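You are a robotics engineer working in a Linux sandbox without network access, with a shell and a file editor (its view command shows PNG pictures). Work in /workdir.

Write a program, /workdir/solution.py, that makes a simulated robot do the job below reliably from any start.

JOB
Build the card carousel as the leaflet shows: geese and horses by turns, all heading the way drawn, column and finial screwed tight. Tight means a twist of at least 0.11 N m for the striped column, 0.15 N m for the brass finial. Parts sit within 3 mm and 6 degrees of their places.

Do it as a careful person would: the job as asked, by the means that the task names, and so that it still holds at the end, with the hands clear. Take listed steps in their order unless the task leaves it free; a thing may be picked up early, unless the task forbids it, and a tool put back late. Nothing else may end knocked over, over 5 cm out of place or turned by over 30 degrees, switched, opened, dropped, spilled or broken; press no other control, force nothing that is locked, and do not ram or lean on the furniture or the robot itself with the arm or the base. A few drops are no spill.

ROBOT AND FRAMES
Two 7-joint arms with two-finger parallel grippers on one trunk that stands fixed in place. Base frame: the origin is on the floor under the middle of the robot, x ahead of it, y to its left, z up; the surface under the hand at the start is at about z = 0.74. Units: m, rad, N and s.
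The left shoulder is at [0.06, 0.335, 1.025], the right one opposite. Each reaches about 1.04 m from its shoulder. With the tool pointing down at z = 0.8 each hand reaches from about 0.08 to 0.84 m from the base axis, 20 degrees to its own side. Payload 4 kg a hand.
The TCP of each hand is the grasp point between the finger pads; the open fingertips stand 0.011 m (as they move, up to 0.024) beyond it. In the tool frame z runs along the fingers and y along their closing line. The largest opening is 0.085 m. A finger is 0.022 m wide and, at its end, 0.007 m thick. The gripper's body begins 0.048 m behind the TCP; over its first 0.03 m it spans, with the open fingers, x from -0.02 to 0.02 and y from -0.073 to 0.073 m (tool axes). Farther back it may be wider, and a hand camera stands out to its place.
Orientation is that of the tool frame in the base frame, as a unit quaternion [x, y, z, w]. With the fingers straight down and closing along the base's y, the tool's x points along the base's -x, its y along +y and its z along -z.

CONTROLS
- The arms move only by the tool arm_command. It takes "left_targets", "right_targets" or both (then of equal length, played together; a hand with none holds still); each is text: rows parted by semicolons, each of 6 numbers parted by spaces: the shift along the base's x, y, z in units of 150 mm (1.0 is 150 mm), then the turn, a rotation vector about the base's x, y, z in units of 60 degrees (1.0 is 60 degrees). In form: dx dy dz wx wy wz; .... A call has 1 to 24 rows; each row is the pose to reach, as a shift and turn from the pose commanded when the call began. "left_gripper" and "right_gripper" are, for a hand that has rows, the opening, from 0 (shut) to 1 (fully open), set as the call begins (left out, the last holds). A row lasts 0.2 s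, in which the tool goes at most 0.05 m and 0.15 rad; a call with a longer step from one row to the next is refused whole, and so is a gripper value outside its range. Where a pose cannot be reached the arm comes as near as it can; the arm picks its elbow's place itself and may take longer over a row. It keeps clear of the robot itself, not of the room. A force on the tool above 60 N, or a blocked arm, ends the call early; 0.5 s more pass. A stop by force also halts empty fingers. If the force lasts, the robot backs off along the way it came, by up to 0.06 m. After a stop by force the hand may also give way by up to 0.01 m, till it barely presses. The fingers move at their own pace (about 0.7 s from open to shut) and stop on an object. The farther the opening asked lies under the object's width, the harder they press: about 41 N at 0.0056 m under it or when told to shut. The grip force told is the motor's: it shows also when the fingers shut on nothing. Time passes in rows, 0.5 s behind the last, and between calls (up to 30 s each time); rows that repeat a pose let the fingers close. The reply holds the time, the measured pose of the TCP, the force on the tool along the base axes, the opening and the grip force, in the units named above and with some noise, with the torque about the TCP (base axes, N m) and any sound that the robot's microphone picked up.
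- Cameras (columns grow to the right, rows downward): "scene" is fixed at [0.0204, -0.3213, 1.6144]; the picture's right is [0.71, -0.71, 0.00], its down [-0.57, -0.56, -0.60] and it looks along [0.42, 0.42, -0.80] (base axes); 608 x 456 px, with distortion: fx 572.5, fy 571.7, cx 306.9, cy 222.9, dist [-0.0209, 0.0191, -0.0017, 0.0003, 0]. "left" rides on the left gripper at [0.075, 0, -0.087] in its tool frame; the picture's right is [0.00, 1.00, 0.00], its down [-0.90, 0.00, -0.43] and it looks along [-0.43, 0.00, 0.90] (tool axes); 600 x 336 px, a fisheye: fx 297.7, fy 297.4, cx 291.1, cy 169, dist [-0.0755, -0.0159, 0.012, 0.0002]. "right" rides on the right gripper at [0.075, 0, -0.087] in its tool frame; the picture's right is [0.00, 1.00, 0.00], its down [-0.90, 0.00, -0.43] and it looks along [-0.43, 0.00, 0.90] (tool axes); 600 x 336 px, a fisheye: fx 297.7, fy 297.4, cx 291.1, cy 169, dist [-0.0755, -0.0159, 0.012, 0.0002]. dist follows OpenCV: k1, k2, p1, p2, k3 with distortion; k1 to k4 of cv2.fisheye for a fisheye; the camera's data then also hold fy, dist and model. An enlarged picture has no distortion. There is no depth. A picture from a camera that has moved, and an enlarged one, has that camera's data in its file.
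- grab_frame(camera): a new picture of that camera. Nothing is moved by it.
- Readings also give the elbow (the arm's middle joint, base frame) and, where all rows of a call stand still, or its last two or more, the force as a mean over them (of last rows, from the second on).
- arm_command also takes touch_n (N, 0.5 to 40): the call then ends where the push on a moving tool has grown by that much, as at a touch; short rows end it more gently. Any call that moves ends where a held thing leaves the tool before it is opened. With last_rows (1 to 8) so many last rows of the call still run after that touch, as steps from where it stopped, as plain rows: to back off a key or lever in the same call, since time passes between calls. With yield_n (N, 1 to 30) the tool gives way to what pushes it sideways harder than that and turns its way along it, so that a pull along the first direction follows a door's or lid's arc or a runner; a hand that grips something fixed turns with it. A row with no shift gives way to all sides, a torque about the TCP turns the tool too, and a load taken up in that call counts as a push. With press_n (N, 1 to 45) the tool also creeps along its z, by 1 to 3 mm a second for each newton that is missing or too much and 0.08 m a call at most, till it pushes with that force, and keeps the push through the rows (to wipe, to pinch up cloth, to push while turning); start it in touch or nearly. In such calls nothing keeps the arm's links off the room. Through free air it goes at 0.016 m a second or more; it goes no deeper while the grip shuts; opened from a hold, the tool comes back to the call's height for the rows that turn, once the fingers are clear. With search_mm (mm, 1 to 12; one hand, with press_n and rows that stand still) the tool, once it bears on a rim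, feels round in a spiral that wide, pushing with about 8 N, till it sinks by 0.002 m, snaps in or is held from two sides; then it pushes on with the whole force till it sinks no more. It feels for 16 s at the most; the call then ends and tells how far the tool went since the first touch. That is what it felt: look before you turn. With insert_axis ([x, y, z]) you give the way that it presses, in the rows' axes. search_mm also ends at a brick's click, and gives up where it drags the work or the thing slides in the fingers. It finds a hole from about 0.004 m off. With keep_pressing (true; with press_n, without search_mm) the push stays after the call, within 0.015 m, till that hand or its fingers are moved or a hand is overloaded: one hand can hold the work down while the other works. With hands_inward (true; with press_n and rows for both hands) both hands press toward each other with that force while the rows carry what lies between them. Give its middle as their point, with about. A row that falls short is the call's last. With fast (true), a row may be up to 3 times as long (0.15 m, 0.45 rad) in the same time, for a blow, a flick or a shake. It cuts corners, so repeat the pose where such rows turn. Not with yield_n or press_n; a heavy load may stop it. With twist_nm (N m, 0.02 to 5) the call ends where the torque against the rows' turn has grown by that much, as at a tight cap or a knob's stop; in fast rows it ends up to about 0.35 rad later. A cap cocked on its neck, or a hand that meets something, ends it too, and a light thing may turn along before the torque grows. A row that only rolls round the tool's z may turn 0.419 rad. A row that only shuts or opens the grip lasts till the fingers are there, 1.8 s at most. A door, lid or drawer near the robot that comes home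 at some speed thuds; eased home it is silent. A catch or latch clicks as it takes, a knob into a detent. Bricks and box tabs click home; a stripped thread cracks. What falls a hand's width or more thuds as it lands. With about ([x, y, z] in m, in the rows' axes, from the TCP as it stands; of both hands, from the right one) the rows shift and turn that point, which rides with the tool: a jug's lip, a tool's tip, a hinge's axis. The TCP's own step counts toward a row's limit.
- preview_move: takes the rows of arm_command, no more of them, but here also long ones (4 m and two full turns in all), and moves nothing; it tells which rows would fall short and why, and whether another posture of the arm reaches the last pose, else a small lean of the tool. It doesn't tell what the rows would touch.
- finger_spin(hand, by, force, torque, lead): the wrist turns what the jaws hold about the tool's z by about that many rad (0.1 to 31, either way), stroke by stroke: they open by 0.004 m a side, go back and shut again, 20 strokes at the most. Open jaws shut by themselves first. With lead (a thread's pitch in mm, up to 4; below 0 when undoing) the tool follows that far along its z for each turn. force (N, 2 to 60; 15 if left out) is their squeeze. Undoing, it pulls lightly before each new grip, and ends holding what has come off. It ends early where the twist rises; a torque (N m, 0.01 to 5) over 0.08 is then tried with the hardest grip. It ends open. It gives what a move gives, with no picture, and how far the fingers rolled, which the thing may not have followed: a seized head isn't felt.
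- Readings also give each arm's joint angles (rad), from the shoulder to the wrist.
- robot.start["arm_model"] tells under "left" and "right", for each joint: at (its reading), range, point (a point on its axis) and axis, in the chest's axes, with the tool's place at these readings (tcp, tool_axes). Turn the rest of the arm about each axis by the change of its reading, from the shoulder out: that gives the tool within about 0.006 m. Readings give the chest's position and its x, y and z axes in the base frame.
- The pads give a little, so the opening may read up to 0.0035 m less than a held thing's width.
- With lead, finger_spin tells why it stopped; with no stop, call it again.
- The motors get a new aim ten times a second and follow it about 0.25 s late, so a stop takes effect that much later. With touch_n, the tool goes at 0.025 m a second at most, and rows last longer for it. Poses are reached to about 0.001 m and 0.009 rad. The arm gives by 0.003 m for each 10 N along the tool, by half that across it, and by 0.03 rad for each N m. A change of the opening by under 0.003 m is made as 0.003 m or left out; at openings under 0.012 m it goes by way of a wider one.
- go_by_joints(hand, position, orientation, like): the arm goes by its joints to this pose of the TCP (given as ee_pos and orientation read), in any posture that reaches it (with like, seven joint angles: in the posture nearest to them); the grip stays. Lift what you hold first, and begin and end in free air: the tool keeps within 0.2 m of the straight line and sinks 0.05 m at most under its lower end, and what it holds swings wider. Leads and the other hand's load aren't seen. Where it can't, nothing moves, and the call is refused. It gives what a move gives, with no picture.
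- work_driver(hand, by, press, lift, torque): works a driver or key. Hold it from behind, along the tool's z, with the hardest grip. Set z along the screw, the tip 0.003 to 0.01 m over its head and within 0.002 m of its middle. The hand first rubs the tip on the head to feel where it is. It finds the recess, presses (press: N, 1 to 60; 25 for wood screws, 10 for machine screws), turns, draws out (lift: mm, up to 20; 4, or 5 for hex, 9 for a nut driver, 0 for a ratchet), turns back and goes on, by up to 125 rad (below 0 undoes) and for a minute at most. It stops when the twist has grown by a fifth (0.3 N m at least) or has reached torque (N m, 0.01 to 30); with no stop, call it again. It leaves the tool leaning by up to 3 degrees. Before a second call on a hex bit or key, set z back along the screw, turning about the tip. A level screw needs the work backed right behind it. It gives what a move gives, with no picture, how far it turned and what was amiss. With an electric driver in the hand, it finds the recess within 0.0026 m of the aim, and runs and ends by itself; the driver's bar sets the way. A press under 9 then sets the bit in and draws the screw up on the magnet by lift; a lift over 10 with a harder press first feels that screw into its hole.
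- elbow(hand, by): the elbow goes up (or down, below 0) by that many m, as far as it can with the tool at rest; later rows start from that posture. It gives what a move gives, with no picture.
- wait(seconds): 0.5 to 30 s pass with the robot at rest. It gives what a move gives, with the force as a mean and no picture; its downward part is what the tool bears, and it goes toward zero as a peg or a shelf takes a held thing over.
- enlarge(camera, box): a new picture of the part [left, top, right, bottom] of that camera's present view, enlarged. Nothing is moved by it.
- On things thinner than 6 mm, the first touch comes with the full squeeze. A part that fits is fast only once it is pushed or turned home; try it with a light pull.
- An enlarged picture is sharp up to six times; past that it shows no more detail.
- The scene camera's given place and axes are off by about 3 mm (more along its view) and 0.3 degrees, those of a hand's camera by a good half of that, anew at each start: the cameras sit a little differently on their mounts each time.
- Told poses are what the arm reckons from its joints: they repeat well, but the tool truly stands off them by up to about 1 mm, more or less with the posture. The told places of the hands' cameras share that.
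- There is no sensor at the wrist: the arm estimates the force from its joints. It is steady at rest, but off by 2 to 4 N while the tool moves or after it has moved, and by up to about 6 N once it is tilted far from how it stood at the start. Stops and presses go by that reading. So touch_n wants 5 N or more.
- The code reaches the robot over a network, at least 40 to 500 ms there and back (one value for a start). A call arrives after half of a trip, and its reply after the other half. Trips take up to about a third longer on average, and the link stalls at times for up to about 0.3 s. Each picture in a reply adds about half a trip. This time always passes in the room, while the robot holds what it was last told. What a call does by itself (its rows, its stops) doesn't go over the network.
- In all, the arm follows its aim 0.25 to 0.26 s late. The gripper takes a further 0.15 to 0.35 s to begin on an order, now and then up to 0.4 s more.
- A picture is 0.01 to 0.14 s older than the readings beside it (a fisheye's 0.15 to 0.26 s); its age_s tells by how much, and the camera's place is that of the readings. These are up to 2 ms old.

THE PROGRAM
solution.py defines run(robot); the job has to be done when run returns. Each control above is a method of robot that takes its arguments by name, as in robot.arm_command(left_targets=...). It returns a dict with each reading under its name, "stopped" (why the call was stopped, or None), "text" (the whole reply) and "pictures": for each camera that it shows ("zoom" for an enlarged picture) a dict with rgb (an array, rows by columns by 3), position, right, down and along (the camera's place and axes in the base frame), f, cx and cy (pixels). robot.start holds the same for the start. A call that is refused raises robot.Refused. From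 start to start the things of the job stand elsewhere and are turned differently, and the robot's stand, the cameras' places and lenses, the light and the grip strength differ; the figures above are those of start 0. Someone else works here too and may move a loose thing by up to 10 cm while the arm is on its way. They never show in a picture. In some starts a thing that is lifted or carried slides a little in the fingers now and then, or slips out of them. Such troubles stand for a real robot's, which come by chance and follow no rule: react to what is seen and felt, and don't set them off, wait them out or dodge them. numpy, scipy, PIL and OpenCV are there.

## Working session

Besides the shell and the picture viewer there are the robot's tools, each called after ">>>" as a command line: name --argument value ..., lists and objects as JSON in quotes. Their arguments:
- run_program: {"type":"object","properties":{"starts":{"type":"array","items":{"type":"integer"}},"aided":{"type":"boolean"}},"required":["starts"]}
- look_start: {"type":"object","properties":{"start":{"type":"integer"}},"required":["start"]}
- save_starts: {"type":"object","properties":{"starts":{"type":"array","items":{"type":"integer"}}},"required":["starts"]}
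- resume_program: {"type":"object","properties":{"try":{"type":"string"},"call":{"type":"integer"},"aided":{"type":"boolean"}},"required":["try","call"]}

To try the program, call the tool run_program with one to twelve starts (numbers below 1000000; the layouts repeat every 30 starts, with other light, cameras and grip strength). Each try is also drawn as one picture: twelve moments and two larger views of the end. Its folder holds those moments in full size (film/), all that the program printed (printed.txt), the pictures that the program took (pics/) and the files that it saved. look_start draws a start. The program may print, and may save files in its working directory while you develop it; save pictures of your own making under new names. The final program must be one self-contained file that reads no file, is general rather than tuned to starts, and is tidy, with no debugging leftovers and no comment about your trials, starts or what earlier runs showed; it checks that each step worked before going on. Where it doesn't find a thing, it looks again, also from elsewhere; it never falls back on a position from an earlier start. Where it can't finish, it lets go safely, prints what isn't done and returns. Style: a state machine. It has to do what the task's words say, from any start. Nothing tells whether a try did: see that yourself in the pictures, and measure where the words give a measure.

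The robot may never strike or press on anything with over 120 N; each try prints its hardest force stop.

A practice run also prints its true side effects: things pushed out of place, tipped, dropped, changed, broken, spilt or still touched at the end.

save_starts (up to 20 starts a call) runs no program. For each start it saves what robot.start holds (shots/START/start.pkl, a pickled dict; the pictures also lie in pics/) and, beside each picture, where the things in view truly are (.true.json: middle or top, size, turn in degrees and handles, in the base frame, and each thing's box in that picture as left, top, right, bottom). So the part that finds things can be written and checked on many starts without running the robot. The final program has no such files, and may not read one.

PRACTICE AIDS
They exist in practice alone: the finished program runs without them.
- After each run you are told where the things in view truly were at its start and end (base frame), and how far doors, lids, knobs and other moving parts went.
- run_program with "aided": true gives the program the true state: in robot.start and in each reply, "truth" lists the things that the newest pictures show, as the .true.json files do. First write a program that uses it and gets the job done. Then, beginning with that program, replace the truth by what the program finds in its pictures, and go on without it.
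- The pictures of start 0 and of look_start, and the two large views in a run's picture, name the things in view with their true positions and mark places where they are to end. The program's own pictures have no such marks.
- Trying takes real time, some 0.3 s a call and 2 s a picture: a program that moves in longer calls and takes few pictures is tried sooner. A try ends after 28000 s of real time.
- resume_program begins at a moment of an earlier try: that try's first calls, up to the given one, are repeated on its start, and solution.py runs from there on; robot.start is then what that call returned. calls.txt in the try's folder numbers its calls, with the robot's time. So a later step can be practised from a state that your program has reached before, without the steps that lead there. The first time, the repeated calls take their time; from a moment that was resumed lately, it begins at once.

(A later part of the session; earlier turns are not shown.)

```bash
cd /workdir && cat src/50_job.py | head -420
```

```text
# ---------------------------------------------------------------- the job

class State(Enum):
    SURVEY = auto()
    CALIBRATE = auto()
    FIND = auto()
    PICK = auto()
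    RELAY = auto()
    MOUNT = auto()
    SCREW = auto()
    CHECK = auto()
    STRAIGHTEN = auto()
    TURN_DECK = auto()
    REVIEW = auto()
    LOOK_OVER = auto()
    UNSCREW = auto()
    RECOVER = auto()
    FINISH = auto()
    DONE = auto()


PROBES = millimetres((0, 0, 0), (0, 0, 0), (1.8, 0, 0), (-1.8, 0, 0),  # where to aim at a seat, miss after miss
                     (0, 1.3, 0), (0, -1.3, 0), (3.5, 0, 0), (-3.5, 0, 0))
STROKE, SNUG, PRESS = 188 * DEG, 8 * DEG, 4.0
TROUBLES_PER_STEP, RELAYS_PER_STEP, STRAIGHTENINGS_PER_PART, STROKES_PER_PART, REOPENINGS = 10, 10, 3, 40, 3


class Job:
    def __init__(self, robot):
        self.link = Link(robot)
        self.hands = [Hand(self.link, side) for side in ("left", "right")]
        self.room = Room()
        self.pilot = Pilot(self.hands, self.room)
        self.planner = Planner(self.pilot)
        self.eyes = Eyes(self.planner)
        self.calibrated = self.reviewed = self.looked_over = False
        self.part = None  # the part of this step, once it is chosen
        self.reopenings = 0  # how often the canopy has had to come off again
        self.troubles, self.relays, self.misses, self.straightenings = Counter(), Counter(), Counter(), Counter()
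        self.state = State.SURVEY

    @property
    def step(self):
        return len(STEPS) - len(self.room.to_do())

    def run(self):
        while self.state is not State.DONE:
            self.planner.doubt = 0.04 * self.troubles[self.step]
            try:
                self.state = getattr(self, self.state.name.lower())()
            except Trouble as trouble:
                print(f"{self.state.name}: {trouble}")
                self.troubles[self.step] += 1
                self.state = State.RECOVER if self.troubles[self.step] < TROUBLES_PER_STEP else State.FINISH

    def pending(self):
        """The state in which the job goes on."""
        room, load = self.room, self.room.load
        if not self.calibrated:
            return State.CALIBRATE
        if load:
            aside = room.in_the_way(load.part) or (load.taken_lying and not load.part.kind.foot)
            return State.RELAY if aside else State.MOUNT
        covers = [part for part in room.mounted() if room.in_the_way(part)]
        if covers:
            self.part = covers[-1]
            return State.UNSCREW if self.part.kind.twist else State.PICK
        self.part = self.part or next((part for part in room.mounted() if not part.checked), None)
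        if self.part and self.part.mounted:
            return State.SCREW if self.part.kind.twist and not self.part.tight else State.CHECK
        if not room.to_do():
            return State.FINISH if self.looked_over else State.LOOK_OVER
        return State.REVIEW if room.to_do()[0] is CANOPY and not self.reviewed else State.FIND

    # ------------------------------------------------------------ states

    def survey(self):
        """Looks over the whole table."""
        self.eyes.overlook()
        self.eyes.read_views(self.part)
        return self.pending()

    def calibrate(self):
        """Learns how each camera sits on its hand, and reads the survey anew with that."""
        for hand in self.hands:
            self.eyes.calibrate(hand)
        self.calibrated, self.room.mat, self.room.holders = True, None, []
        self.eyes.read_views(self.part)
        return State.FIND

    def find(self):
        """Takes a close look where the survey has spotted the next part, until it is found."""
        room = self.room
        if not self.part or not self.part.pose:
            self.part = min(room.loose(self.part.kind if self.part else room.to_do()[0]),
                            key=lambda part: level_distance(part.pose.p, room.carousel.p) if part.pose else np.inf)
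        part = self.part
        while part.pose and not self.eyes.examine(part):
            room.blanks.append(part.middle)
            part.pose = room.leads.pop(0) if room.leads else None
        if not part.pose:
            raise Trouble(f"the {part.kind.name} is not in sight")
        fell, room.leads, room.blanks, room.left_at = room.left_at is not None, [], [], None
        if fell and part.kind is CANOPY and level_distance(part.pose.p, room.carousel.p) > CANOPY_RADIUS:
            self.part = None
            return State.REVIEW
        return State.PICK

    def pick(self):
        """Takes the part with a grip that also suits its seat, or else a place on the way there."""
        part, kind, planner = self.part, self.part.kind, self.planner
        for_its_seat = (kind.foot or not part.lying) and not self.room.in_the_way(part)
        direct = for_its_seat and planner.transfer(part, self.room.places(kind, part.lying))
        if not direct and kind in FIGURES and (not part.lying or self.relays[self.step] % 4):
            if planner.transfer(part, [(0.0, part.pose)]):
                return State.TURN_DECK
        plan = direct or planner.transfer(part, planner.way_stations(part))
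        if not plan:
            raise Trouble(f"no hand can get at the {kind.name}")
        _, hand, grip = plan
        self.reach_for(hand, part, grip)
        self.take_hold(hand, grip)
        load = self.room.load = Load(hand, part, grip, part.pose)
        part.mounted, part.checked, part.turned = False, False, 0.0
        closing = hand.pose.R[:, 1]
        load.place_at(part.pose.shifted(dot(hand.pose.p - part.middle, closing) * closing))
        if kind.foot and UPRIGHT < part.pose.lean < 10 * DEG:
            hand.move(load.pose().erect() @ load.grip.tool)  # or its foot would jam as it is drawn out
        on_axis_of_carousel = level_distance(part.pose.p, self.room.carousel.p) < 10 * MM
        self.rise(hand, (HOVER + (kind.mouth - part.pose.p[2] if on_axis_of_carousel else 0)) * EZ, 4 * MM)
        return State.MOUNT if direct else State.RELAY

    def relay(self):
        """Sets the part down, so that the next grip is a better one or so that it is out of the way."""
        load = self.room.load
        self.relays[self.step] += 1
        places = self.planner.way_stations(load.part) + [(5.0, load.source)]
        choice = self.planner.place(load.hand, load.part, load.grip, places)
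        if not choice or self.relays[self.step] > RELAYS_PER_STEP:
            raise Trouble(f"the {load.part.kind.name} cannot be brought to its seat")
        self.set_down(choice[1])
        if self.room.in_the_way(load.part):
            self.part = self.room.left_at = None
        return self.pending()

    def mount(self):
        """Puts the part in the hand onto the carousel."""
        room, load = self.room, self.room.load
        hand, part, kind = load.hand, load.part, load.part.kind
        choice = (self.planner.place(hand, part, load.grip, room.places(kind, load.taken_lying))
                  or self.planner.place(hand, part, load.grip, room.places(kind, True)))
        if not choice:
            return State.RELAY
        seat = room.carousel.inverse() @ choice[1]
        mouth, rest = (Pose(at_height(seat.p, z), seat.R) for z in (kind.mouth, kind.seat + kind.thread))
        self.eyes.sight(mouth)
        load.goal = room.carousel @ rest
        self.pilot.travel(hand, room.carousel @ mouth.shifted(HOVER * EZ) @ load.grip.tool)
        if kind.foot:
            self.eyes.measure_foot(mouth)
        else:
            self.eyes.measure_load()
        self.line_up(room.carousel @ mouth @ Pose(PROBES[self.misses[part] % len(PROBES)]))
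        foot = self.lower_to(rest.p[2], lightly=bool(kind.foot))
        if foot.p[2] < (mouth.p[2] + rest.p[2]) / 2:
            del self.misses[part]
            if room.is_seat(kind, room.carousel @ rest):
                room.add_to_carousel(part, room.carousel @ rest)
            else:
                part.pose = room.left_at = room.carousel @ rest
            self.let_go()
            return self.pending()
        on_rim = foot.p[2] < kind.mouth + 10 * MM
        if on_rim:
            load.place_at(Pose(at_height(foot.p, kind.mouth), foot.R))  # the rim tells the foot's true height
        self.rise(hand, HOVER * EZ, 4 * MM)
        self.misses[part] += 1
        if self.misses[part] % 4 == 0 or not on_rim:
            raise Trouble(f"the {kind.name} does not go into its seat")
        return State.MOUNT

    def screw(self):
        """Turns the part clockwise, stroke by stroke, until it is down its thread and feels tight.

        The twist is felt only roughly and the base may turn along, so one sign of tightness is not trusted alone.
        Signs are the stops and twists of the last strokes, and each quarter turn to spare.
        While the finial still runs free and can be undone alone, the figures below it are looked over.
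        """
        part, kind = self.part, self.part.kind
        hand, grip = self.reach_to_turn(part, -STROKE - 2 * SNUG)
        start, signs = part.pose @ grip.tool, deque(maxlen=3)
        for _ in range(STROKES_PER_PART):
            ahead, last = kind.run_down - part.turned, kind.home - kind.run_down + 2 * DEG
            if kind is FINIAL and ahead < 1.5 * STROKE and not self.looked_over and self.reopenings < REOPENINGS:
                self.clear_of(hand, part)
                return State.LOOK_OVER
            turned, stops, twist = self.stroke(hand, grip, np.clip(ahead, last, STROKE), brisk=ahead > last)
            part.turn_by(turned)
            signs.append(stops + sum(twist > share * kind.twist for share in (1.15, 2, 3)))
            spare = (part.turned - kind.home) / (90 * DEG)
            if spare > 0 and sum(signs) + int(spare) >= kind.signs:
                self.take_hold(hand, grip)
                hand.roll(-SNUG, 0.04)  # without the push, which relieves the thread
                hand.grip(grip.opening)
                part.pose, part.tight = Pose(at_height(self.room.carousel.p, kind.seat), part.pose.R), True
                self.looked_over = False
                self.clear_of(hand, part)
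                return State.CHECK
            hand.roll(turned, 0.4)
            hand.move(start)
        raise Trouble(f"the {kind.name} does not get tight")

    def check(self):
        """Looks whether the part sits in its place."""
        part = self.part
        pose = self.eyes.inspect(part)
        if not pose or np.linalg.norm(pose.p - part.pose.p) > 2.5 * MM or pose.lean > ASLANT:
            if not part.tight:
                part.pose = self.room.left_at = pose or part.pose
                part.mounted = False
            raise Trouble(f"the {part.kind.name} does not sit in its place")
        if part.kind in FIGURES and pose.lean > UPRIGHT and self.straightenings[part] < STRAIGHTENINGS_PER_PART:
            return State.STRAIGHTEN
        part.checked, self.part = True, None
        return self.pending()

    def straighten(self):
        """Pinches a figure that leans in its slot, which draws it upright."""
        self.straightenings[self.part] += 1
        self.lead_round([self.part], 0.0)
        return State.CHECK

    def turn_deck(self):
        """Turns the deck by one of its figures, to bring the free seats within reach."""
        self.relays[self.step] += 1
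        to_the_robot = min((wrap(np.pi - bearing(place.p - self.room.carousel.p))
                            for _, place in self.room.places(self.part.kind, self.part.lying)), key=abs)
        angle = np.copysign(45 * DEG, to_the_robot)
        if self.relays[self.step] > RELAYS_PER_STEP or not self.lead_round(self.room.mounted(*FIGURES), angle):
            raise Trouble(f"no seat for the {self.part.kind.name} is within reach")
        return State.FIND

    def review(self):
        """Looks at all figures once more, before the canopy covers them."""
        for part in self.eyes.doubtful_figures():
            part.checked = False
        self.reviewed = True
        self.straightenings.clear()
        return self.pending()

    def look_over(self):
        """Looks under the canopy whether all figures have stayed in their seats."""
        self.looked_over = True
        missing = self.eyes.missing_figures()
        for part in missing:
            part.checked = False
        if self.room.mounted(FINIAL)[0].tight:
            return State.FINISH
        if missing:
            self.reviewed = self.looked_over = False
            self.reopenings += 1
        return self.pending()

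    def unscrew(self):
        """Turns the finial back off its thread, with a turn to spare."""
        part = self.part
        hand, grip = self.reach_to_turn(part, STROKE)
        start = part.pose @ grip.tool
        while part.turned > -2 * np.pi:
            self.take_hold(hand, grip)
            stopped = hand.roll(STROKE, 0.16)
            if stopped:
                raise Trouble(f"the {part.kind.name} does not come off: {stopped}")
            part.turn_by(-STROKE)
            hand.grip(grip.opening)
            hand.roll(-STROKE, 0.4)
            hand.move(start)
        self.clear_of(hand, part)
        return State.PICK

    def recover(self):
        """Frees the hands, and has everything looked at anew."""
        load = self.room.load
        if load and not load.hand.holds(load.grip):
            over_its_goal = load.goal and level_distance(load.pose().p, load.goal.p) < 15 * MM
            load.part.pose, self.room.left_at, self.room.load = None, load.goal if over_its_goal else load.pose(), None
        for hand in self.hands:
            hand.settle()
            if hand.pose.p[2] < 1.0:
                if not self.room.load_of(hand) and hand.reading("grasp_force") > 5:
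                    hand.grip(hand.width + 12 * MM)
                hand.shift(min(0.1, 1.02 - hand.pose.p[2]) * way_out(hand.pose), 0.012)
                hand.settle()
        return State.SURVEY

    def finish(self):
        """Puts down what is still held, clears the hands and tells what is not done."""
        undone = [kind.name for kind in self.room.to_do()]
        letting_go = [self.recover, self.give_back, self.drop_gently] if undone else []
        for action in letting_go + [partial(self.pilot.park, hand) for hand in self.hands]:
            try:
                action()
            except Trouble as trouble:
                print(f"FINISH: {trouble}")
        print("Not done: " + ", ".join(undone) if undone else "The carousel is built.")
        return State.DONE

    # ------------------------------------------------------------ handling

    @staticmethod
    def rise(hand, by, step):
        stopped = hand.shift(by, step)
        if stopped:
            raise Trouble(f"the {hand.side} hand was stopped on its way up: {stopped}")

    def clear_of(self, hand, part):
        self.rise(hand, over(hand.pose, hand.width, part.top).p - hand.pose.p, 0.012)

    def reach_for(self, hand, part, grip):
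        """Brings the open fingers round the part, after a last look from above."""
        self.pilot.travel(hand, over(part.pose @ grip.tool, grip.opening, part.top), grip.opening)
        self.eyes.last_look(hand, part)
        self.descend(hand, part, grip)

    def reach_to_turn(self, part, angle):
        """Brings fingers that can turn the part by this angle round it, at one height however far it has sunk."""
        choice = self.planner.turning([part], angle)
        if not choice:
            raise Trouble(f"no hand can turn the {part.kind.name}")
        _, hand, _, grip = choice
        grip = replace(grip, tool=grip.tool.shifted(part.sunk * EZ))
        self.reach_for(hand, part, grip)
        return hand, grip

    def descend(self, hand, part, grip):
        goal = part.pose @ grip.tool
        hand.move(over(goal, grip.opening, part.top, 6 * MM))
        if hand.shift(goal.p - hand.pose.p, 4 * MM, touch_n=10) and hand.pose.p[2] > goal.p[2] + 1.5 * MM:
            self.room.bumps.append(goal)
            raise Trouble(f"the fingers met something on their way down to the {part.kind.name}")

    def take_hold(self, hand, grip):
        hand.grip(0.0)
        if not hand.holds(grip):
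            raise Trouble(f"the fingers did not close on the {self.part.kind.name}")

    def lead_round(self, figures, angle):
        """Pinches one of these figures upright and leads it round by the angle; returns whether one was in reach."""
        choice = self.planner.turning(figures, angle)
        if choice:
            _, hand, figure, grip = choice
            grip = replace(grip, opening=grip.opening + 7 * MM)
            self.pilot.travel(hand, over(figure.pose @ grip.tool, grip.opening, figure.top), grip.opening)
            self.eyes.locate_carousel(hand)
            self.descend(hand, figure, grip)
            self.take_hold(hand, grip)
            if angle:
                hand.roll(angle, 0.04, about=at_height(self.room.carousel.p - hand.pose.p, 0).tolist())
                self.room.move_carousel(self.room.carousel.spun(angle))
            hand.grip(grip.opening)
            self.clear_of(hand, figure)
        return bool(choice)

    def line_up(self, mouth):
        """Brings the load's foot down to just above this pose, correcting its way as it goes."""
        load = self.room.load
        unloaded = load.hand.reading("ft_force")[2]
        for _ in range(7):
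            foot = load.pose(load.hand.glance().tool)
            off, height = at_height(mouth.p - foot.p, 0), foot.p[2] - mouth.p[2]
            if height < 4.5 * MM and np.linalg.norm(off) < 0.6 * MM:
                return
            askew = turn_vector(mouth.R @ foot.R.T)
            askew = askew if np.linalg.norm(askew) > 0.7 * DEG else np.zeros(3)
            move = off + ((2.5 if 4.5 * MM < height < 12 * MM else 8) * MM - height) * EZ
            row = np.append(move - np.cross(askew, foot.p - load.hand.pose.p), askew)
            stopped = load.hand.send([row * k / 4 for k in (1, 2, 3, 4, 4)], touch_n=9)
            if stopped or load.hand.reading("ft_force")[2] > unloaded + 8:
                return

    def lower_to(self, z, lightly=False):
        """Lowers the load's foot to this height, or until it bears on something; returns the load's pose.

        Lightly, it ends a hair above that height: a push off the axis would rock the deck.
        """
        load, aim = self.room.load, z + (0.6 if lightly else -4) * MM
        for force in (6, 8):
            load.hand.shift((aim - load.pose().p[2]) * EZ, 1.3 * MM, touch_n=force)
            if not load.hand.holds(load.grip):
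                raise Trouble(f"the {load.part.kind.name} has left the fingers")
            if load.pose().p[2] < z + 2 * MM:
                break
        return load.pose()

    def stroke(self, hand, grip, angle, brisk):
        """Grips, turns clockwise and lets go; returns the turn, how often a twist stopped it, and the last twist.

        Pressing down keeps the base from turning along. A stop by twist turns the hand back a little,
        so a short slow turn follows it.
        """
        def turned():
            return wrap(midway - hand.pose.yaw) + angle / 2

        self.take_hold(hand, grip)
        midway, stops = hand.pose.yaw - angle / 2, 0
        step, limit = (0.16, 0.35) if brisk else (0.06, 0.25)
        while stops < 3 and turned() < angle - 2 * SNUG:
            if not hand.roll(turned() - angle, step, press_n=PRESS, twist_nm=limit):
                break
            hand.roll(-SNUG, 0.04, press_n=PRESS)
            stops += 1
        loaded = hand.reading("ft_torque")[2]
        hand.grip(grip.opening)
        return turned(), stops, loaded - hand.reading("ft_torque")[2]

    def let_go(self):
        load, self.room.load = self.room.load, None
        load.hand.grip(load.grip.opening)
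```

```bash
cd /workdir && sed -n 420,460p src/50_job.py; cat src/30_hand.py src/35_room.py
```

```text
        load.hand.grip(load.grip.opening)
        self.clear_of(load.hand, load.part)

    def set_down(self, place):
        load = self.room.load
        self.pilot.travel(load.hand, place.shifted(HOVER * EZ) @ load.grip.tool)
        into_holder = load.part.kind.foot and not load.taken_lying
        if not into_holder and place.lean < 45 * DEG:
            self.eyes.measure_load()
        self.line_up(place.shifted((TAB_LENGTH if into_holder else 3 * MM) * EZ))
        self.lower_to(place.p[2])
        load.part.pose = self.room.left_at = place
        self.let_go()

    def give_back(self):
        if self.room.load:
            self.set_down(self.room.load.source)

    def drop_gently(self):
        """Lowers a load that could not be given back onto whatever is below it, and lets go."""
        load = self.room.load
        if load:
            load.hand.settle()
            load.hand.shift(-self.room.over_floor(load.pose().point(load.part.kind.surface)) * EZ, 4 * MM, touch_n=6)
            load.part.pose = load.pose()
            self.let_go()


def run(robot):
    Job(robot).run()


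# ---------------------------------------------------------------- the hands

def finger_surfaces(opening):
    """Points on each of the two fingers, in the tool's axes."""
    heights = np.arange(0, 50, 7) * MM
    thickness = np.interp(heights, millimetres(0, 15, 22, 45), millimetres(7, 8, 15, 28))
    half_width = np.interp(heights, millimetres(25, 60), millimetres(11, 20))
    finger = np.array([(x * half, opening / 2 + y, fingertip_reach(opening) - height)
                       for height, thick, half in zip(heights, thickness, half_width)
                       for x in np.linspace(-1, 1, 5) for y in (0, thick)])
    return finger, finger * [1, -1, 1]


def hand_solids(opening):
    """A gripper behind its fingers, its camera and its wrist, in the tool's axes."""
    links = [Prism(z, z, half=(15 * MM, shut + (73 * MM - shut) * opening / FULL_OPENING))
             for z, shut in millimetres((-37, 40), (-48, 50), (-62, 62), (-78, 62))]
    boxes = [Prism(low, high, half=half, x=x) for low, high, x, *half in millimetres(
        (-78, -37, 0, 20, 38), (-120, -80, -43, 13, 18), (-126, -80, 68, 32, 16), (-180, -140, 58, 25, 46))]
    return links + boxes + [Prism(-240 * MM, -78 * MM, 39 * MM), Prism(-360 * MM, -240 * MM, 60 * MM)]


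@lru_cache(maxsize=64)
def hand_surface(opening):
    behind = [solid.surface(np.clip(-solid.high / 8, 8 * MM, 25 * MM)) for solid in hand_solids(opening)]
    return np.concatenate([*finger_surfaces(opening), *behind])


def lean_and_spin(pose):
    """A tool's axes as its yaw with the fingers down, and the level rotation vector that then leans it."""
    leaning = turn_onto(-EZ, pose.R[:, 2])
    return turn_vector(leaning), bearing(leaning.T @ pose.R[:, 1]) - np.pi / 2


def way_out(tool):
    """The steepest direction in which open fingers leave a thing without brushing it, scaled to a rise of 1."""
    closing = tool.R[:, 1]
    return (EZ - closing[2] * closing) / (1 - closing[2] ** 2)


def thinned(way, step, angle):
    """Of stacked poses close together, those after the first that lie about a step or an angle apart."""
    strides = np.maximum(np.linalg.norm(np.diff(way.p, axis=0), axis=1) / step, turn_between(way[1:], way[:-1]) / angle)
    covered = np.cumsum(strides)
    marks = np.linspace(0, covered[-1], int(covered[-1]) + 2)[1:-1]
    return [way[k + 1] for k in np.searchsorted(covered, marks)] + [way[-1]]


class Link:
    """The robot and its newest readings."""

    def __init__(self, robot):
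        self.robot = robot
        self.readings = robot.start

    def call(self, control, **arguments):
        try:
            reply = getattr(self.robot, control)(**arguments)
        except self.robot.Refused as refusal:
            raise Trouble(f"{control} was refused: {refusal}") from None
        if "t" in reply:
            self.readings = reply
        return reply


class Hand:
    """One arm, its gripper and its camera."""

    def __init__(self, link, side):
        self.link, self.side = link, side
        self.sense = 1 if side == "left" else -1
        self.lens = link.robot.start["pictures"][side]
        self.mount_error = np.zeros(6)
        self.astray = False  # whether it has fallen short of its commanded pose
        self.rest = Pose([0.38, 0.56 * self.sense, 1.05], tool_axes(170 * DEG * self.sense))

    def reading(self, name):
        return np.array(self.link.readings[f"{self.side}_{name}"])

    @property
    def pose(self):
        return Pose(self.reading("ee_pos"), Rotation.from_quat(self.reading("orientation")).as_matrix())

    @property
    def width(self):
        return float(self.reading("width"))

    @property
    def joints(self):
        return self.reading("joint angles")

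    def posture(self, pose):
        """With the elbow up: the arm's stretch, and the wrist's swivel, bend and roll at this pose."""
        z = pose.R[..., 2]
        span = pose.p - WRIST_TO_TCP * z - SHOULDER[self.side]
        stretch, side = np.linalg.norm(span, axis=-1), unit(np.cross(EZ, span))
        cosine = np.clip((UPPER_ARM ** 2 + stretch ** 2 - FOREARM ** 2) / (2 * UPPER_ARM * stretch), -1, 1)[..., None]
        forearm = unit(span - UPPER_ARM * (cosine * unit(span) + np.sqrt(1 - cosine ** 2) * np.cross(unit(span), side)))
        hinge = unit(np.cross(forearm, z))
        return (stretch, angle_about(forearm, side, hinge), np.arccos(dot(forearm, z)),
                angle_about(z, hinge, -pose.R[..., 1]))

    def strain(self, pose):
        """How awkward a pose is for the arm; up to 1 it is likely to be reached."""
        stretch, swivel, bend, roll = self.posture(pose)
        return np.max(np.abs([(stretch - 0.5) / 0.22, swivel / 2.0, (bend - 1.1) / 0.85, roll / 3.3]), axis=0)

    def effort(self, pose, limit=1.0):
        """The cost of a pose in a plan; it grows with the strain, and as the wrist nears the trunk."""
        strain, wrist = self.strain(pose), pose.p - WRIST_TO_TCP * pose.R[..., 2]
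        off_trunk = np.hypot(np.maximum(wrist[..., 0], 0), np.maximum(self.sense * wrist[..., 1] + 0.05, 0))
        return np.where(strain > limit, np.inf, strain ** 4 + 15 * np.maximum(0.3 - off_trunk, 0))

    def way(self, start, goal, bow=np.zeros(3), straighten=0.0):
        """Stacked poses from the start to the goal, turning the way round that the wrist allows.

        Midway they lie off the straight line by the bow, and lose that share of their lean.
        """
        share = np.linspace(0, 1, 400)[:, None]
        bulge = np.sin(np.pi * share)
        (lean, spin), (last_lean, last_spin) = lean_and_spin(start), lean_and_spin(goal)
        leans = turns((lean + share * (last_lean - lean)) * (1 - straighten * bulge))
        for swing in sorted(wrap(last_spin - spin) + 2 * np.pi * np.array([-1, 0, 1]), key=abs)[:2]:
            way = Pose(start.p + share * (goal.p - start.p) + bulge * bow,
                       leans @ turns((spin + share * swing) * EZ) @ tool_axes(0))
            rolls = np.unwrap(np.append(self.sense * self.joints[6], self.posture(way)[3]))
            if abs(swing) < 5 * DEG or abs(rolls[-1]) < np.pi + (0.3 if abs(swing) < 20 * DEG else 0):
                break
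        return way

    def rows(self, poses):
        """The shifts and turns that lead from the present pose through these, also beyond half a turn."""
        here, turned, rows = self.pose, np.zeros(3), []
        for pose in poses:
            short = turn_vector(pose.R @ here.R.T)
            turned = min(short, short - 2 * np.pi * unit(short + 1e-12), key=lambda v: np.linalg.norm(v - turned))
            rows.append(np.append(pose.p - here.p, turned))
        return rows

    def targets(self, rows):
        units = np.repeat([0.15, 60 * DEG], 3)
        return {f"{self.side}_targets": ";".join(" ".join(f"{v:.6f}" for v in row / units) for row in rows)}

    def can_follow(self, way, *onward):
        """Asks the robot whether the arm gets to this way, along it, and from there to the onward poses."""
        poses = [way[0]] + thinned(way, 0.06, 0.25)
        kept = np.unique(np.linspace(0, len(poses) - 1, 24 - len(onward)).round().astype(int))
        reply = self.link.call("preview_move", **self.targets(self.rows([poses[k] for k in kept] + list(onward))))
        return "fall short" not in reply["text"]

    def send(self, rows, **options):
        """Rows of shifts and turns from the pose last commanded; returns why they were stopped, if they were."""
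        reply = self.link.call("arm_command", **self.targets(rows), **options)
        self.astray = self.astray or "out of reach" in reply["text"]
        return reply["stopped"]

    def follow(self, way, step=0.04):
        poses = thinned(way, step, 0.12) + [way[-1]]
        for k in range(0, len(poses), 24):
            stopped = self.send(self.rows(poses[k:k + 24]))
            if stopped or self.astray:
                raise Trouble(f"the {self.side} arm did not get through: {stopped or 'out of reach'}")

    def move(self, goal):
        self.follow(self.way(self.pose, goal))

    def settle(self):
        """Brings the commanded pose back to where the arm is, after it fell short."""
        if self.astray:
            self.astray = False
            self.swing(self.pose, self.joints)

    def swing(self, goal, like):
        """Goes by the joints, in the posture nearest to these angles; returns whether the robot took the order."""
        try:
            self.link.call("go_by_joints", hand=self.side, position=goal.p.tolist(), like=like.tolist(),
                           orientation=Rotation.from_matrix(goal.R).as_quat().tolist())
        except Trouble:
            return False
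        return True

    def shift(self, by, step=0.02, **options):
        """A straight move from the pose last commanded; returns why it was stopped, if it was."""
        count = int(np.linalg.norm(by) / step) + 1
        for rows in np.array_split(np.tile(np.append(by / count, np.zeros(3)), (count, 1)), -(-count // 24)):
            stopped = self.send(np.cumsum(rows, axis=0), **options)
            if stopped:
                return stopped
        return None

    def roll(self, angle, step, **options):
        """Turns the tool about the upright; returns why it was stopped, if it was."""
        angles = np.linspace(0, angle, int(abs(angle) / step) + 2)
        return self.send([np.append(np.zeros(5), a) for a in (*angles, angle)], **options)

    def grip(self, opening):
        self.send([np.zeros(6)], **{f"{self.side}_gripper": float(np.clip(opening / FULL_OPENING, 0, 1))})

    def holds(self, grip):
        return max(grip.width - 4 * MM, 1.5 * MM) < self.width < grip.width + 3 * MM

    def glance(self):
        """A whole picture."""
        return View(self.link.call("grab_frame", camera=self.side)["pictures"][self.side], self.mount_error)

    def look(self, point, radius):
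        """An enlarged picture of what lies within the radius about the point, without the fingers."""
        local = (self.pose @ CAMERA).inverse().point(point)
        middle = self.lens["f"] * through_fisheye(local, self.lens["dist"]) + [self.lens["cx"], self.lens["cy"]]
        size = np.array(self.lens["rgb"].shape[1::-1])
        widest = (0.9 * self.lens["f"] - abs(middle[0] - self.lens["cx"])) / np.sqrt(2)
        half = max(min(self.lens["f"] * np.arctan(radius / np.linalg.norm(local)), size.min() / 2, widest), 45)
        middle = np.clip(middle, half, size - half)
        box = [int(round(v)) for v in (*(middle - half), *(middle + half))]
        view = View(self.link.call("enlarge", camera=self.side, box=box)["pictures"]["zoom"], self.mount_error)
        for finger in finger_surfaces(self.width):
            view.blind(view.tool.point(finger))
        return view

    def calibrate(self, views, shape, poses, height):
        """Finds how the camera truly sits on its mount, from views of a round part that stands at this height.

        poses are that part's poses as fitted in each view; returns its true pose.
        """
        edges = [Edges(v, seen_outline(shape, p, v), 3) for v, p in zip(views, poses)]
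        start = Pose(at_height(np.mean([p.p for p in poses], 0), height))
        spread = np.array([2 * MM] * 3 + [0.12 * DEG] * 3 + [10 * MM, 10 * MM, 0.1 * MM, 0.03 * DEG, 0.03 * DEG, 0])

        def misfits(values):
            pose = start.nudged(values[6:] * spread[6:])
            for view in views:
                view.set_mount(values[:6] * spread[:6])
            return np.concatenate([e.misfit(v, seen_outline(shape, pose, v)) for v, e in zip(views, edges)])

        values = least_squares(lambda x: np.append(np.arctan(misfits(x) / 3), x), np.zeros(12)).x
        if np.percentile(np.abs(misfits(values)), 85) > 2.5:
            raise Trouble(f"the {self.side} camera's views of the base do not agree")
        self.mount_error = values[:6] * spread[:6]
        return start.nudged(values[6:] * spread[6:])


# ---------------------------------------------------------------- the room

def on_sheet(*places):
    """Points of the leaflet, from millimetres to the right of its middle and up from its foot."""
    return np.array([(up * np.sin(LEAFLET_LEAN), -right, up * np.cos(LEAFLET_LEAN)) for right, up in places]) * MM


def sectors(first):
    """Points in every other sector of the striped disc that the leaflet shows."""
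    return on_sheet(*[(127 + 24 * np.cos(a), 50 + 24 * np.sin(a)) for a in degrees(first, 360, 60)])


def mat_border(margin):
    """Points along the mat's long sides and along its ends, outside it by the margin."""
    x, y = MAT_HALF + margin
    return (np.concatenate([line((s * x, -y, 0), (s * x, y, 0), 10)[:, 0] for s in (-1, 1)]),
            np.concatenate([line((-x, s * y, 0), (x, s * y, 0), 6)[:, 0] for s in (-1, 1)]))


MAT_PATCHES = ([Patch("green", points, 0.9) for points in mat_border(-6 * MM)]
               + [Patch("green", points, wanted=False) for points in mat_border(6 * MM)])
LEAFLET_PATCHES = [Patch("red", sectors(15), 0.8), Patch("white wood", sectors(45), 0.8),
                   Patch("red pink", on_sheet((-24, 59), (51, 152)), 0.6),
                   Patch("yellow green", on_sheet((-24, 30), (-151, 115), (-50, 115), (51, 115)), 0.7),
                   Patch("white wood", on_sheet(*[(right, up) for right in (-195, -108, 30, 190) for up in (16, 90)]))]
LEAFLET = Prism(0, LEAFLET_LENGTH, half=(30 * MM, LEAFLET_HALF_WIDTH), x=30 * MM)
SHEET = Pose(R=turn(LEAFLET_LEAN * EY))
HOLDER = Prism(0, 13 * MM, 11 * MM)
BESIDE_THE_MAT = [(Pose(side * (MAT_HALF[1] + 0.37) * EY), Prism(0, 0.12, half=(0.4, 0.3))) for side in (-1, 1)]
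FAR = 50 * MM
LOW_FLOORS = ((MAT_Z + TABLE_Z) / 2, MAT_Z + 8 * MM)  # under a part that has fallen, flat or propped
HIGH_FLOORS = {BASE: BASE_TOP, DECK: DECK_TOP + 2 * MM, CANOPY: CANOPY_TOP - 26 * MM}  # the same on the carousel


@dataclass(eq=False)
class Part:
    kind: Kind
    pose: Pose = None      # None while it has not been seen
    mounted: bool = False  # put into its seat
    turned: float = 0.0    # down its thread
    tight: bool = False
    checked: bool = False  # seen to sit in its seat

    @property
    def middle(self):
        return self.pose.point(self.kind.middle)

    @property
    def top(self):
        return self.pose.point(self.kind.surface)[:, 2].max()

    @property
    def lying(self):
        return self.pose.lean > 45 * DEG

    @property
    def sunk(self):
        """How far it has gone down its thread."""
        return self.kind.thread * np.clip(self.turned / self.kind.home, 0, 1)

    def turn_by(self, angle):
        self.turned += angle
        self.pose = Pose(at_height(self.pose.p, self.kind.seat + self.kind.thread - self.sunk), self.pose.R)


@dataclass
class Load:
    """A part in a hand."""
    hand: Hand
    part: Part
    grip: Grip
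    source: Pose       # where it was taken from
    goal: Pose = None  # where it is being put

    @property
    def taken_lying(self):
        return self.source.lean > 45 * DEG

    @property
    def edge_on(self):
        """Whether the hand's camera lies in the plane of a flat part."""
        return abs(self.grip.tool.R[1, 1]) > 0.7

    def pose(self, tool=None):
        """Where the part is, or would be with the tool at this pose."""
        return (tool or self.hand.pose) @ self.grip.tool.inverse()

    def place_at(self, pose, tool=None):
        """Notes that the part is at this pose."""
        self.grip = replace(self.grip, tool=pose.inverse() @ (tool or self.hand.pose))


class Room:
    """Where everything is thought to be."""

    def __init__(self):
        self.parts = [Part(BASE, mounted=True, checked=True)] + [Part(kind) for kind in STEPS]
        self.mat = self.leaflet = None
        self.carousel = Pose()  # on its axis at z = 0, turned as the deck is
        self.holders = []
        self.load = None
        self.leads = []      # further poses at which the survey may have seen the sought part
        self.left_at = None  # where that part has left the hand
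        self.blanks = []     # points at which it was not found
        self.bumps = []      # poses that a hand could not get down to

    def mounted(self, *kinds):
        return [part for part in self.parts if part.mounted and (part.kind in kinds or not kinds)]

    def loose(self, kind):
        return [part for part in self.parts if part.kind is kind and not part.mounted]

    def to_do(self):
        """The kinds of the parts that are not yet in their places, in the leaflet's order."""
        return [part.kind for part in self.parts if not part.checked]

    def in_the_way(self, part):
        """Whether the part, in its seat, keeps the hands from a figure that is not in its place."""
        return part.kind in (CANOPY, FINIAL) and any(kind in FIGURES for kind in self.to_do())

    def load_of(self, hand):
        return self.load if self.load and self.load.hand is hand else None

    def add_to_carousel(self, part, pose):
        part.pose, part.mounted = pose, True
        if part.kind is DECK:
            self.carousel = Pose(self.carousel.p, pose.R)

    def move_carousel(self, pose):
        for part in self.mounted():
            part.pose = pose @ self.carousel.inverse() @ (part.pose or Pose(part.kind.seat * EZ))
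        self.carousel = pose

    def on_mat(self, points, margin=0.0):
        return (np.abs(self.mat.inverse().point(points)[..., :2]) < MAT_HALF + margin).all(-1)

    def over_floor(self, points):
        """The least height of the points above mat and table."""
        return (points[..., 2] - np.where(self.on_mat(points, 4 * MM), MAT_Z, TABLE_Z)).min()

    def gap(self, points, without=()):
        """The least distance of the points from everything that stands on the table, up to FAR."""
        if self.mat is None:
            return FAR
        points = points[points[:, 2] < TABLE_Z + LEAFLET_LENGTH + FAR]
        low, high = points.min(0, initial=np.inf) - FAR, points.max(0, initial=-np.inf) + FAR
        solids = [(self.leaflet @ SHEET, LEAFLET)] + [(self.mat @ pose, solid) for pose, solid in BESIDE_THE_MAT]
        solids += [(holder, HOLDER) for holder in self.holders if HOLDER_TOP > low[2]]
        for part in self.standing_about():
            if part not in without and (np.maximum(low - part.middle, part.middle - high) < part.kind.size).all():
                solids += [(part.pose, solid) for solid in part.kind.solids]
        return min(solid.distance((points - pose.p) @ pose.R).min(initial=FAR) for pose, solid in solids)

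    def standing_about(self):
        """The parts that have been seen and are not in a hand."""
        return [part for part in self.parts if part.pose and not (self.load and self.load.part is part)]

    def read(self, survey, sought):
        """Takes from a survey where the mat, the leaflet, the carousel and the loose parts are.

        The larger parts are placed first. The sought part, if there is one, may also have fallen.
        """
        if self.mat is None:
            self.read_furniture(survey)
        self.read_carousel(survey)
        loose = [part for part in self.parts if not part.mounted and not (self.load and self.load.part is part)]
        for part in loose:
            part.pose = None
        for kind in sorted({part.kind for part in loose}, key=lambda kind: (-kind.size, kind.name)):
            lying = kind.fallen(8 * DEG, LOW_FLOORS[:1]) if kind is COLUMN else []
            spotted = self.spot(survey, kind, kind.patches, kind.standing(10 * DEG) + lying, self.on_table)
            for part in loose:
                if part.kind is kind and part is not sought and spotted:
                    part.pose = spotted.pop(0)[1]
            if sought in loose and sought.kind is kind:
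                self.leads = self.leads_for(survey, kind, spotted)
                sought.pose = self.leads.pop(0) if self.leads else None
        if not self.holders:
            self.holders = [Pose(at_height(part.pose.p, MAT_Z)) for part in self.parts
                            if part.pose and part.kind in (WASHER, GOOSE, HORSE, FLAG)]

    def spot(self, survey, kind, patches, attitudes, region):
        """Where a loose part may be, as (merit, pose), best first; a place that a bulky part takes up counts less."""
        bulky = [(part.pose, solid) for part in self.standing_about() if not part.kind.foot
                 for solid in part.kind.solids]

        def vacancy(pose):
            points = pose.point(kind.surface)
            taken = np.any([solid.distance((points - at.p) @ at.R) < MM for at, solid in bulky], axis=0)
            return max(1 - 3 * taken.mean(), 0.1)

        found = survey.search(patches, attitudes, region, 30) if attitudes else []
        return sorted([(merit * vacancy(pose), pose) for merit, pose in found if merit > 0.03], key=lambda f: -f[0])

    def leads_for(self, survey, kind, standing):
        """The poses at which to look for the sought part, the likeliest first."""
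        def weighed(merit, pose):
            middle = pose.point(kind.middle)
            off = level_distance(middle, self.left_at.point(kind.middle)) if self.left_at else 0.0
            tried = sum(np.linalg.norm(middle - blank) < 15 * MM for blank in self.blanks)
            tried += 2 * sum(np.linalg.norm(middle - other.middle) < 20 * MM for other in self.mounted(*FIGURES))
            return merit * (0.15 + np.exp(-(off / 0.13) ** 2)) * 0.4 ** tried, pose

        def best(found, count):
            return sorted([weighed(*lead) for lead in found], key=lambda lead: -lead[0])[:count]

        found, high_floors = best(standing, 3), [HIGH_FLOORS[part.kind] for part in self.mounted(*HIGH_FLOORS)]
        for ways in kind.falls:
            fallen = [lead for floors, region in ((LOW_FLOORS, self.on_table), (high_floors, self.on_carousel))
                      for lead in self.spot(survey, kind, kind.lying_patches.get(ways, kind.patches),
                                            kind.fallen((4 if kind.foot else 10) * DEG, floors, ways), region)]
            found += [(merit * (1.0 if self.left_at else 0.25), pose) for merit, pose in best(fallen, 4)]
        leads = [pose for _, pose in sorted(found, key=lambda lead: -lead[0])]
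        if not self.left_at or not self.on_carousel(self.left_at.p):
            return leads
        if self.left_at.p[2] < kind.mouth:
            return [self.left_at] + leads
        return leads[:2] + [Pose(at_height(self.left_at.p, high_floors[-1]), self.left_at.R)] + leads[2:]

    def read_furniture(self, survey):
        (mat_merit, mat), = survey.search(MAT_PATCHES, [Pose(MAT_Z * EZ).spun(a) for a in degrees(-12, 13, 1)])
        (merit, leaflet), = survey.search(LEAFLET_PATCHES, [Pose(TABLE_Z * EZ).spun(a) for a in degrees(-20, 21, 1)])
        if min(mat_merit, merit) < 0.05:
            raise Trouble("the mat or the leaflet is not in sight")
        self.mat, self.leaflet = mat, leaflet

    def fit_leaflet_behind(self, part):
        """Puts the leaflet back as far as a well measured part seems to reach into it."""
        x, y, _ = (self.leaflet @ SHEET).inverse().point(part.pose.point(part.kind.surface)).T
        depth = x[np.abs(y) < LEAFLET_HALF_WIDTH - 20 * MM].max(initial=0.0)
        self.leaflet = self.leaflet @ Pose(min(depth / np.cos(LEAFLET_LEAN), 8 * MM) * EX)

    def read_carousel(self, survey):
        widest = self.widest()
        (merit, axis), = survey.search(widest.patches, [Pose(widest.seat * EZ)], lambda p: self.on_mat(p, -20 * MM))
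        if merit < 0.05:
            raise Trouble("the carousel is not in sight")
        pose = Pose(at_height(axis.p, 0), self.carousel.R)
        if widest is DECK and self.riders():
            patches = [Patch(patch.colours, (self.carousel.inverse() @ part.pose).point(patch.points), patch.share)
                       for part in self.mounted(*FIGURES) for patch in part.kind.patches[:2]]
            (_, spun), = survey.search(patches, [Pose(R=pose.R).spun(a) for a in degrees(0, 360, 6)],
                                       lambda p: np.linalg.norm(p - pose.p, axis=-1) < 5 * MM)
            pose = Pose(pose.p, spun.R)
        self.move_carousel(pose)

    def on_table(self, points):
        """How well a loose part may be at these points: on or near the mat, and before the leaflet."""
        on_plan, on_mat = self.leaflet.inverse().point(points), self.mat.inverse().point(points)
        return (((on_plan[..., 0] < 0) | (np.abs(on_plan[..., 1]) > LEAFLET_HALF_WIDTH))
                * self.on_mat(points, np.array([0.2, 0.06])) * np.where(on_mat[..., 0] > -MAT_HALF[0] - 0.02, 1.0, 0.3))

    def on_carousel(self, points):
        return np.linalg.norm((points - self.carousel.p)[..., :2], axis=-1) < BASE_RADIUS + 20 * MM

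    def widest(self):
        """The kind of the uppermost disc of the carousel."""
        return self.mounted(BASE, DECK, CANOPY)[-1].kind

    def carousel_shape(self):
        """The outlines of what is seen of the carousel from above, in the frame of its uppermost disc."""
        widest, last = self.widest(), [part.kind for part in self.mounted() if part.kind not in FIGURES][-1]
        shapes = [raised(disc_shape if kind is DECK else kind.shape, kind.seat - widest.seat)
                  for kind in dict.fromkeys([widest, last])]
        if widest is DECK:
            taken = self.riders()
            shapes += [moved(lower_pole_shape if k in taken else slot_shape, seat) for k, seat in enumerate(SEATS)]
        return joined(*shapes)

    def riders(self):
        """The kinds of the mounted figures, by the numbers of their seats."""
        return {round(bearing(self.carousel.inverse().point(part.pose.p)) / DECK.period) % len(SEATS): part.kind
                for part in self.mounted(*FIGURES)}

    def seats(self, kind):
        """The places in the carousel for the next part of this kind, each with a cost."""
        if kind not in FIGURES:
            on_axis_at = Pose(at_height(self.carousel.p, kind.seat))
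            return [(0.5 * abs(a) if kind is FLAG else 0.0, on_axis_at.spun(self.mat.yaw - np.pi / 2 + a))
                    for a in degrees(-180, 180, 15)]
        taken = self.riders()
        return [(0.0, self.carousel.shifted(DECK.seat * EZ) @ seat) for k, seat in enumerate(SEATS)
                if k not in taken and all((other is kind) == ((k - j) % 2 == 0) for j, other in taken.items())]

    def places(self, kind, any_slot):
        """The seats for a part; a figure may, if so told, first be stood in any free slot and either way round."""
        slots = [(1.0, self.carousel.shifted(DECK.seat * EZ) @ seat.spun(flip)) for k, seat in enumerate(SEATS)
                 for flip in (0, np.pi) if kind in FIGURES and any_slot and k not in self.riders()]
        return self.seats(kind) + slots

    def is_seat(self, kind, pose):
        return any(level_distance(pose.p, seat.p) < 5 * MM and turn_between(pose, seat) < 10 * DEG
                   for _, seat in self.seats(kind))

    def free_spots(self, part, room):
        """Points on the mat with this much room round them: near the carousel first, unless the part is in the way."""
        apart = 0.3 if self.in_the_way(part) else 0.0
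        floor = [ring(5 * MM, radius, 16) for radius in np.linspace(0, room - 20 * MM, 4)]
        around = np.concatenate(floor + [rings(12, (80, 55), (125, 55))])
        spots = sorted(self.mat.point(grid(30 * MM, 0.12 * EX, 0.33 * EY)),
                       key=lambda spot: abs(level_distance(spot, self.carousel.p) - apart))
        return [spot for spot in spots if self.gap(spot + around, [part]) > 20 * MM]
```

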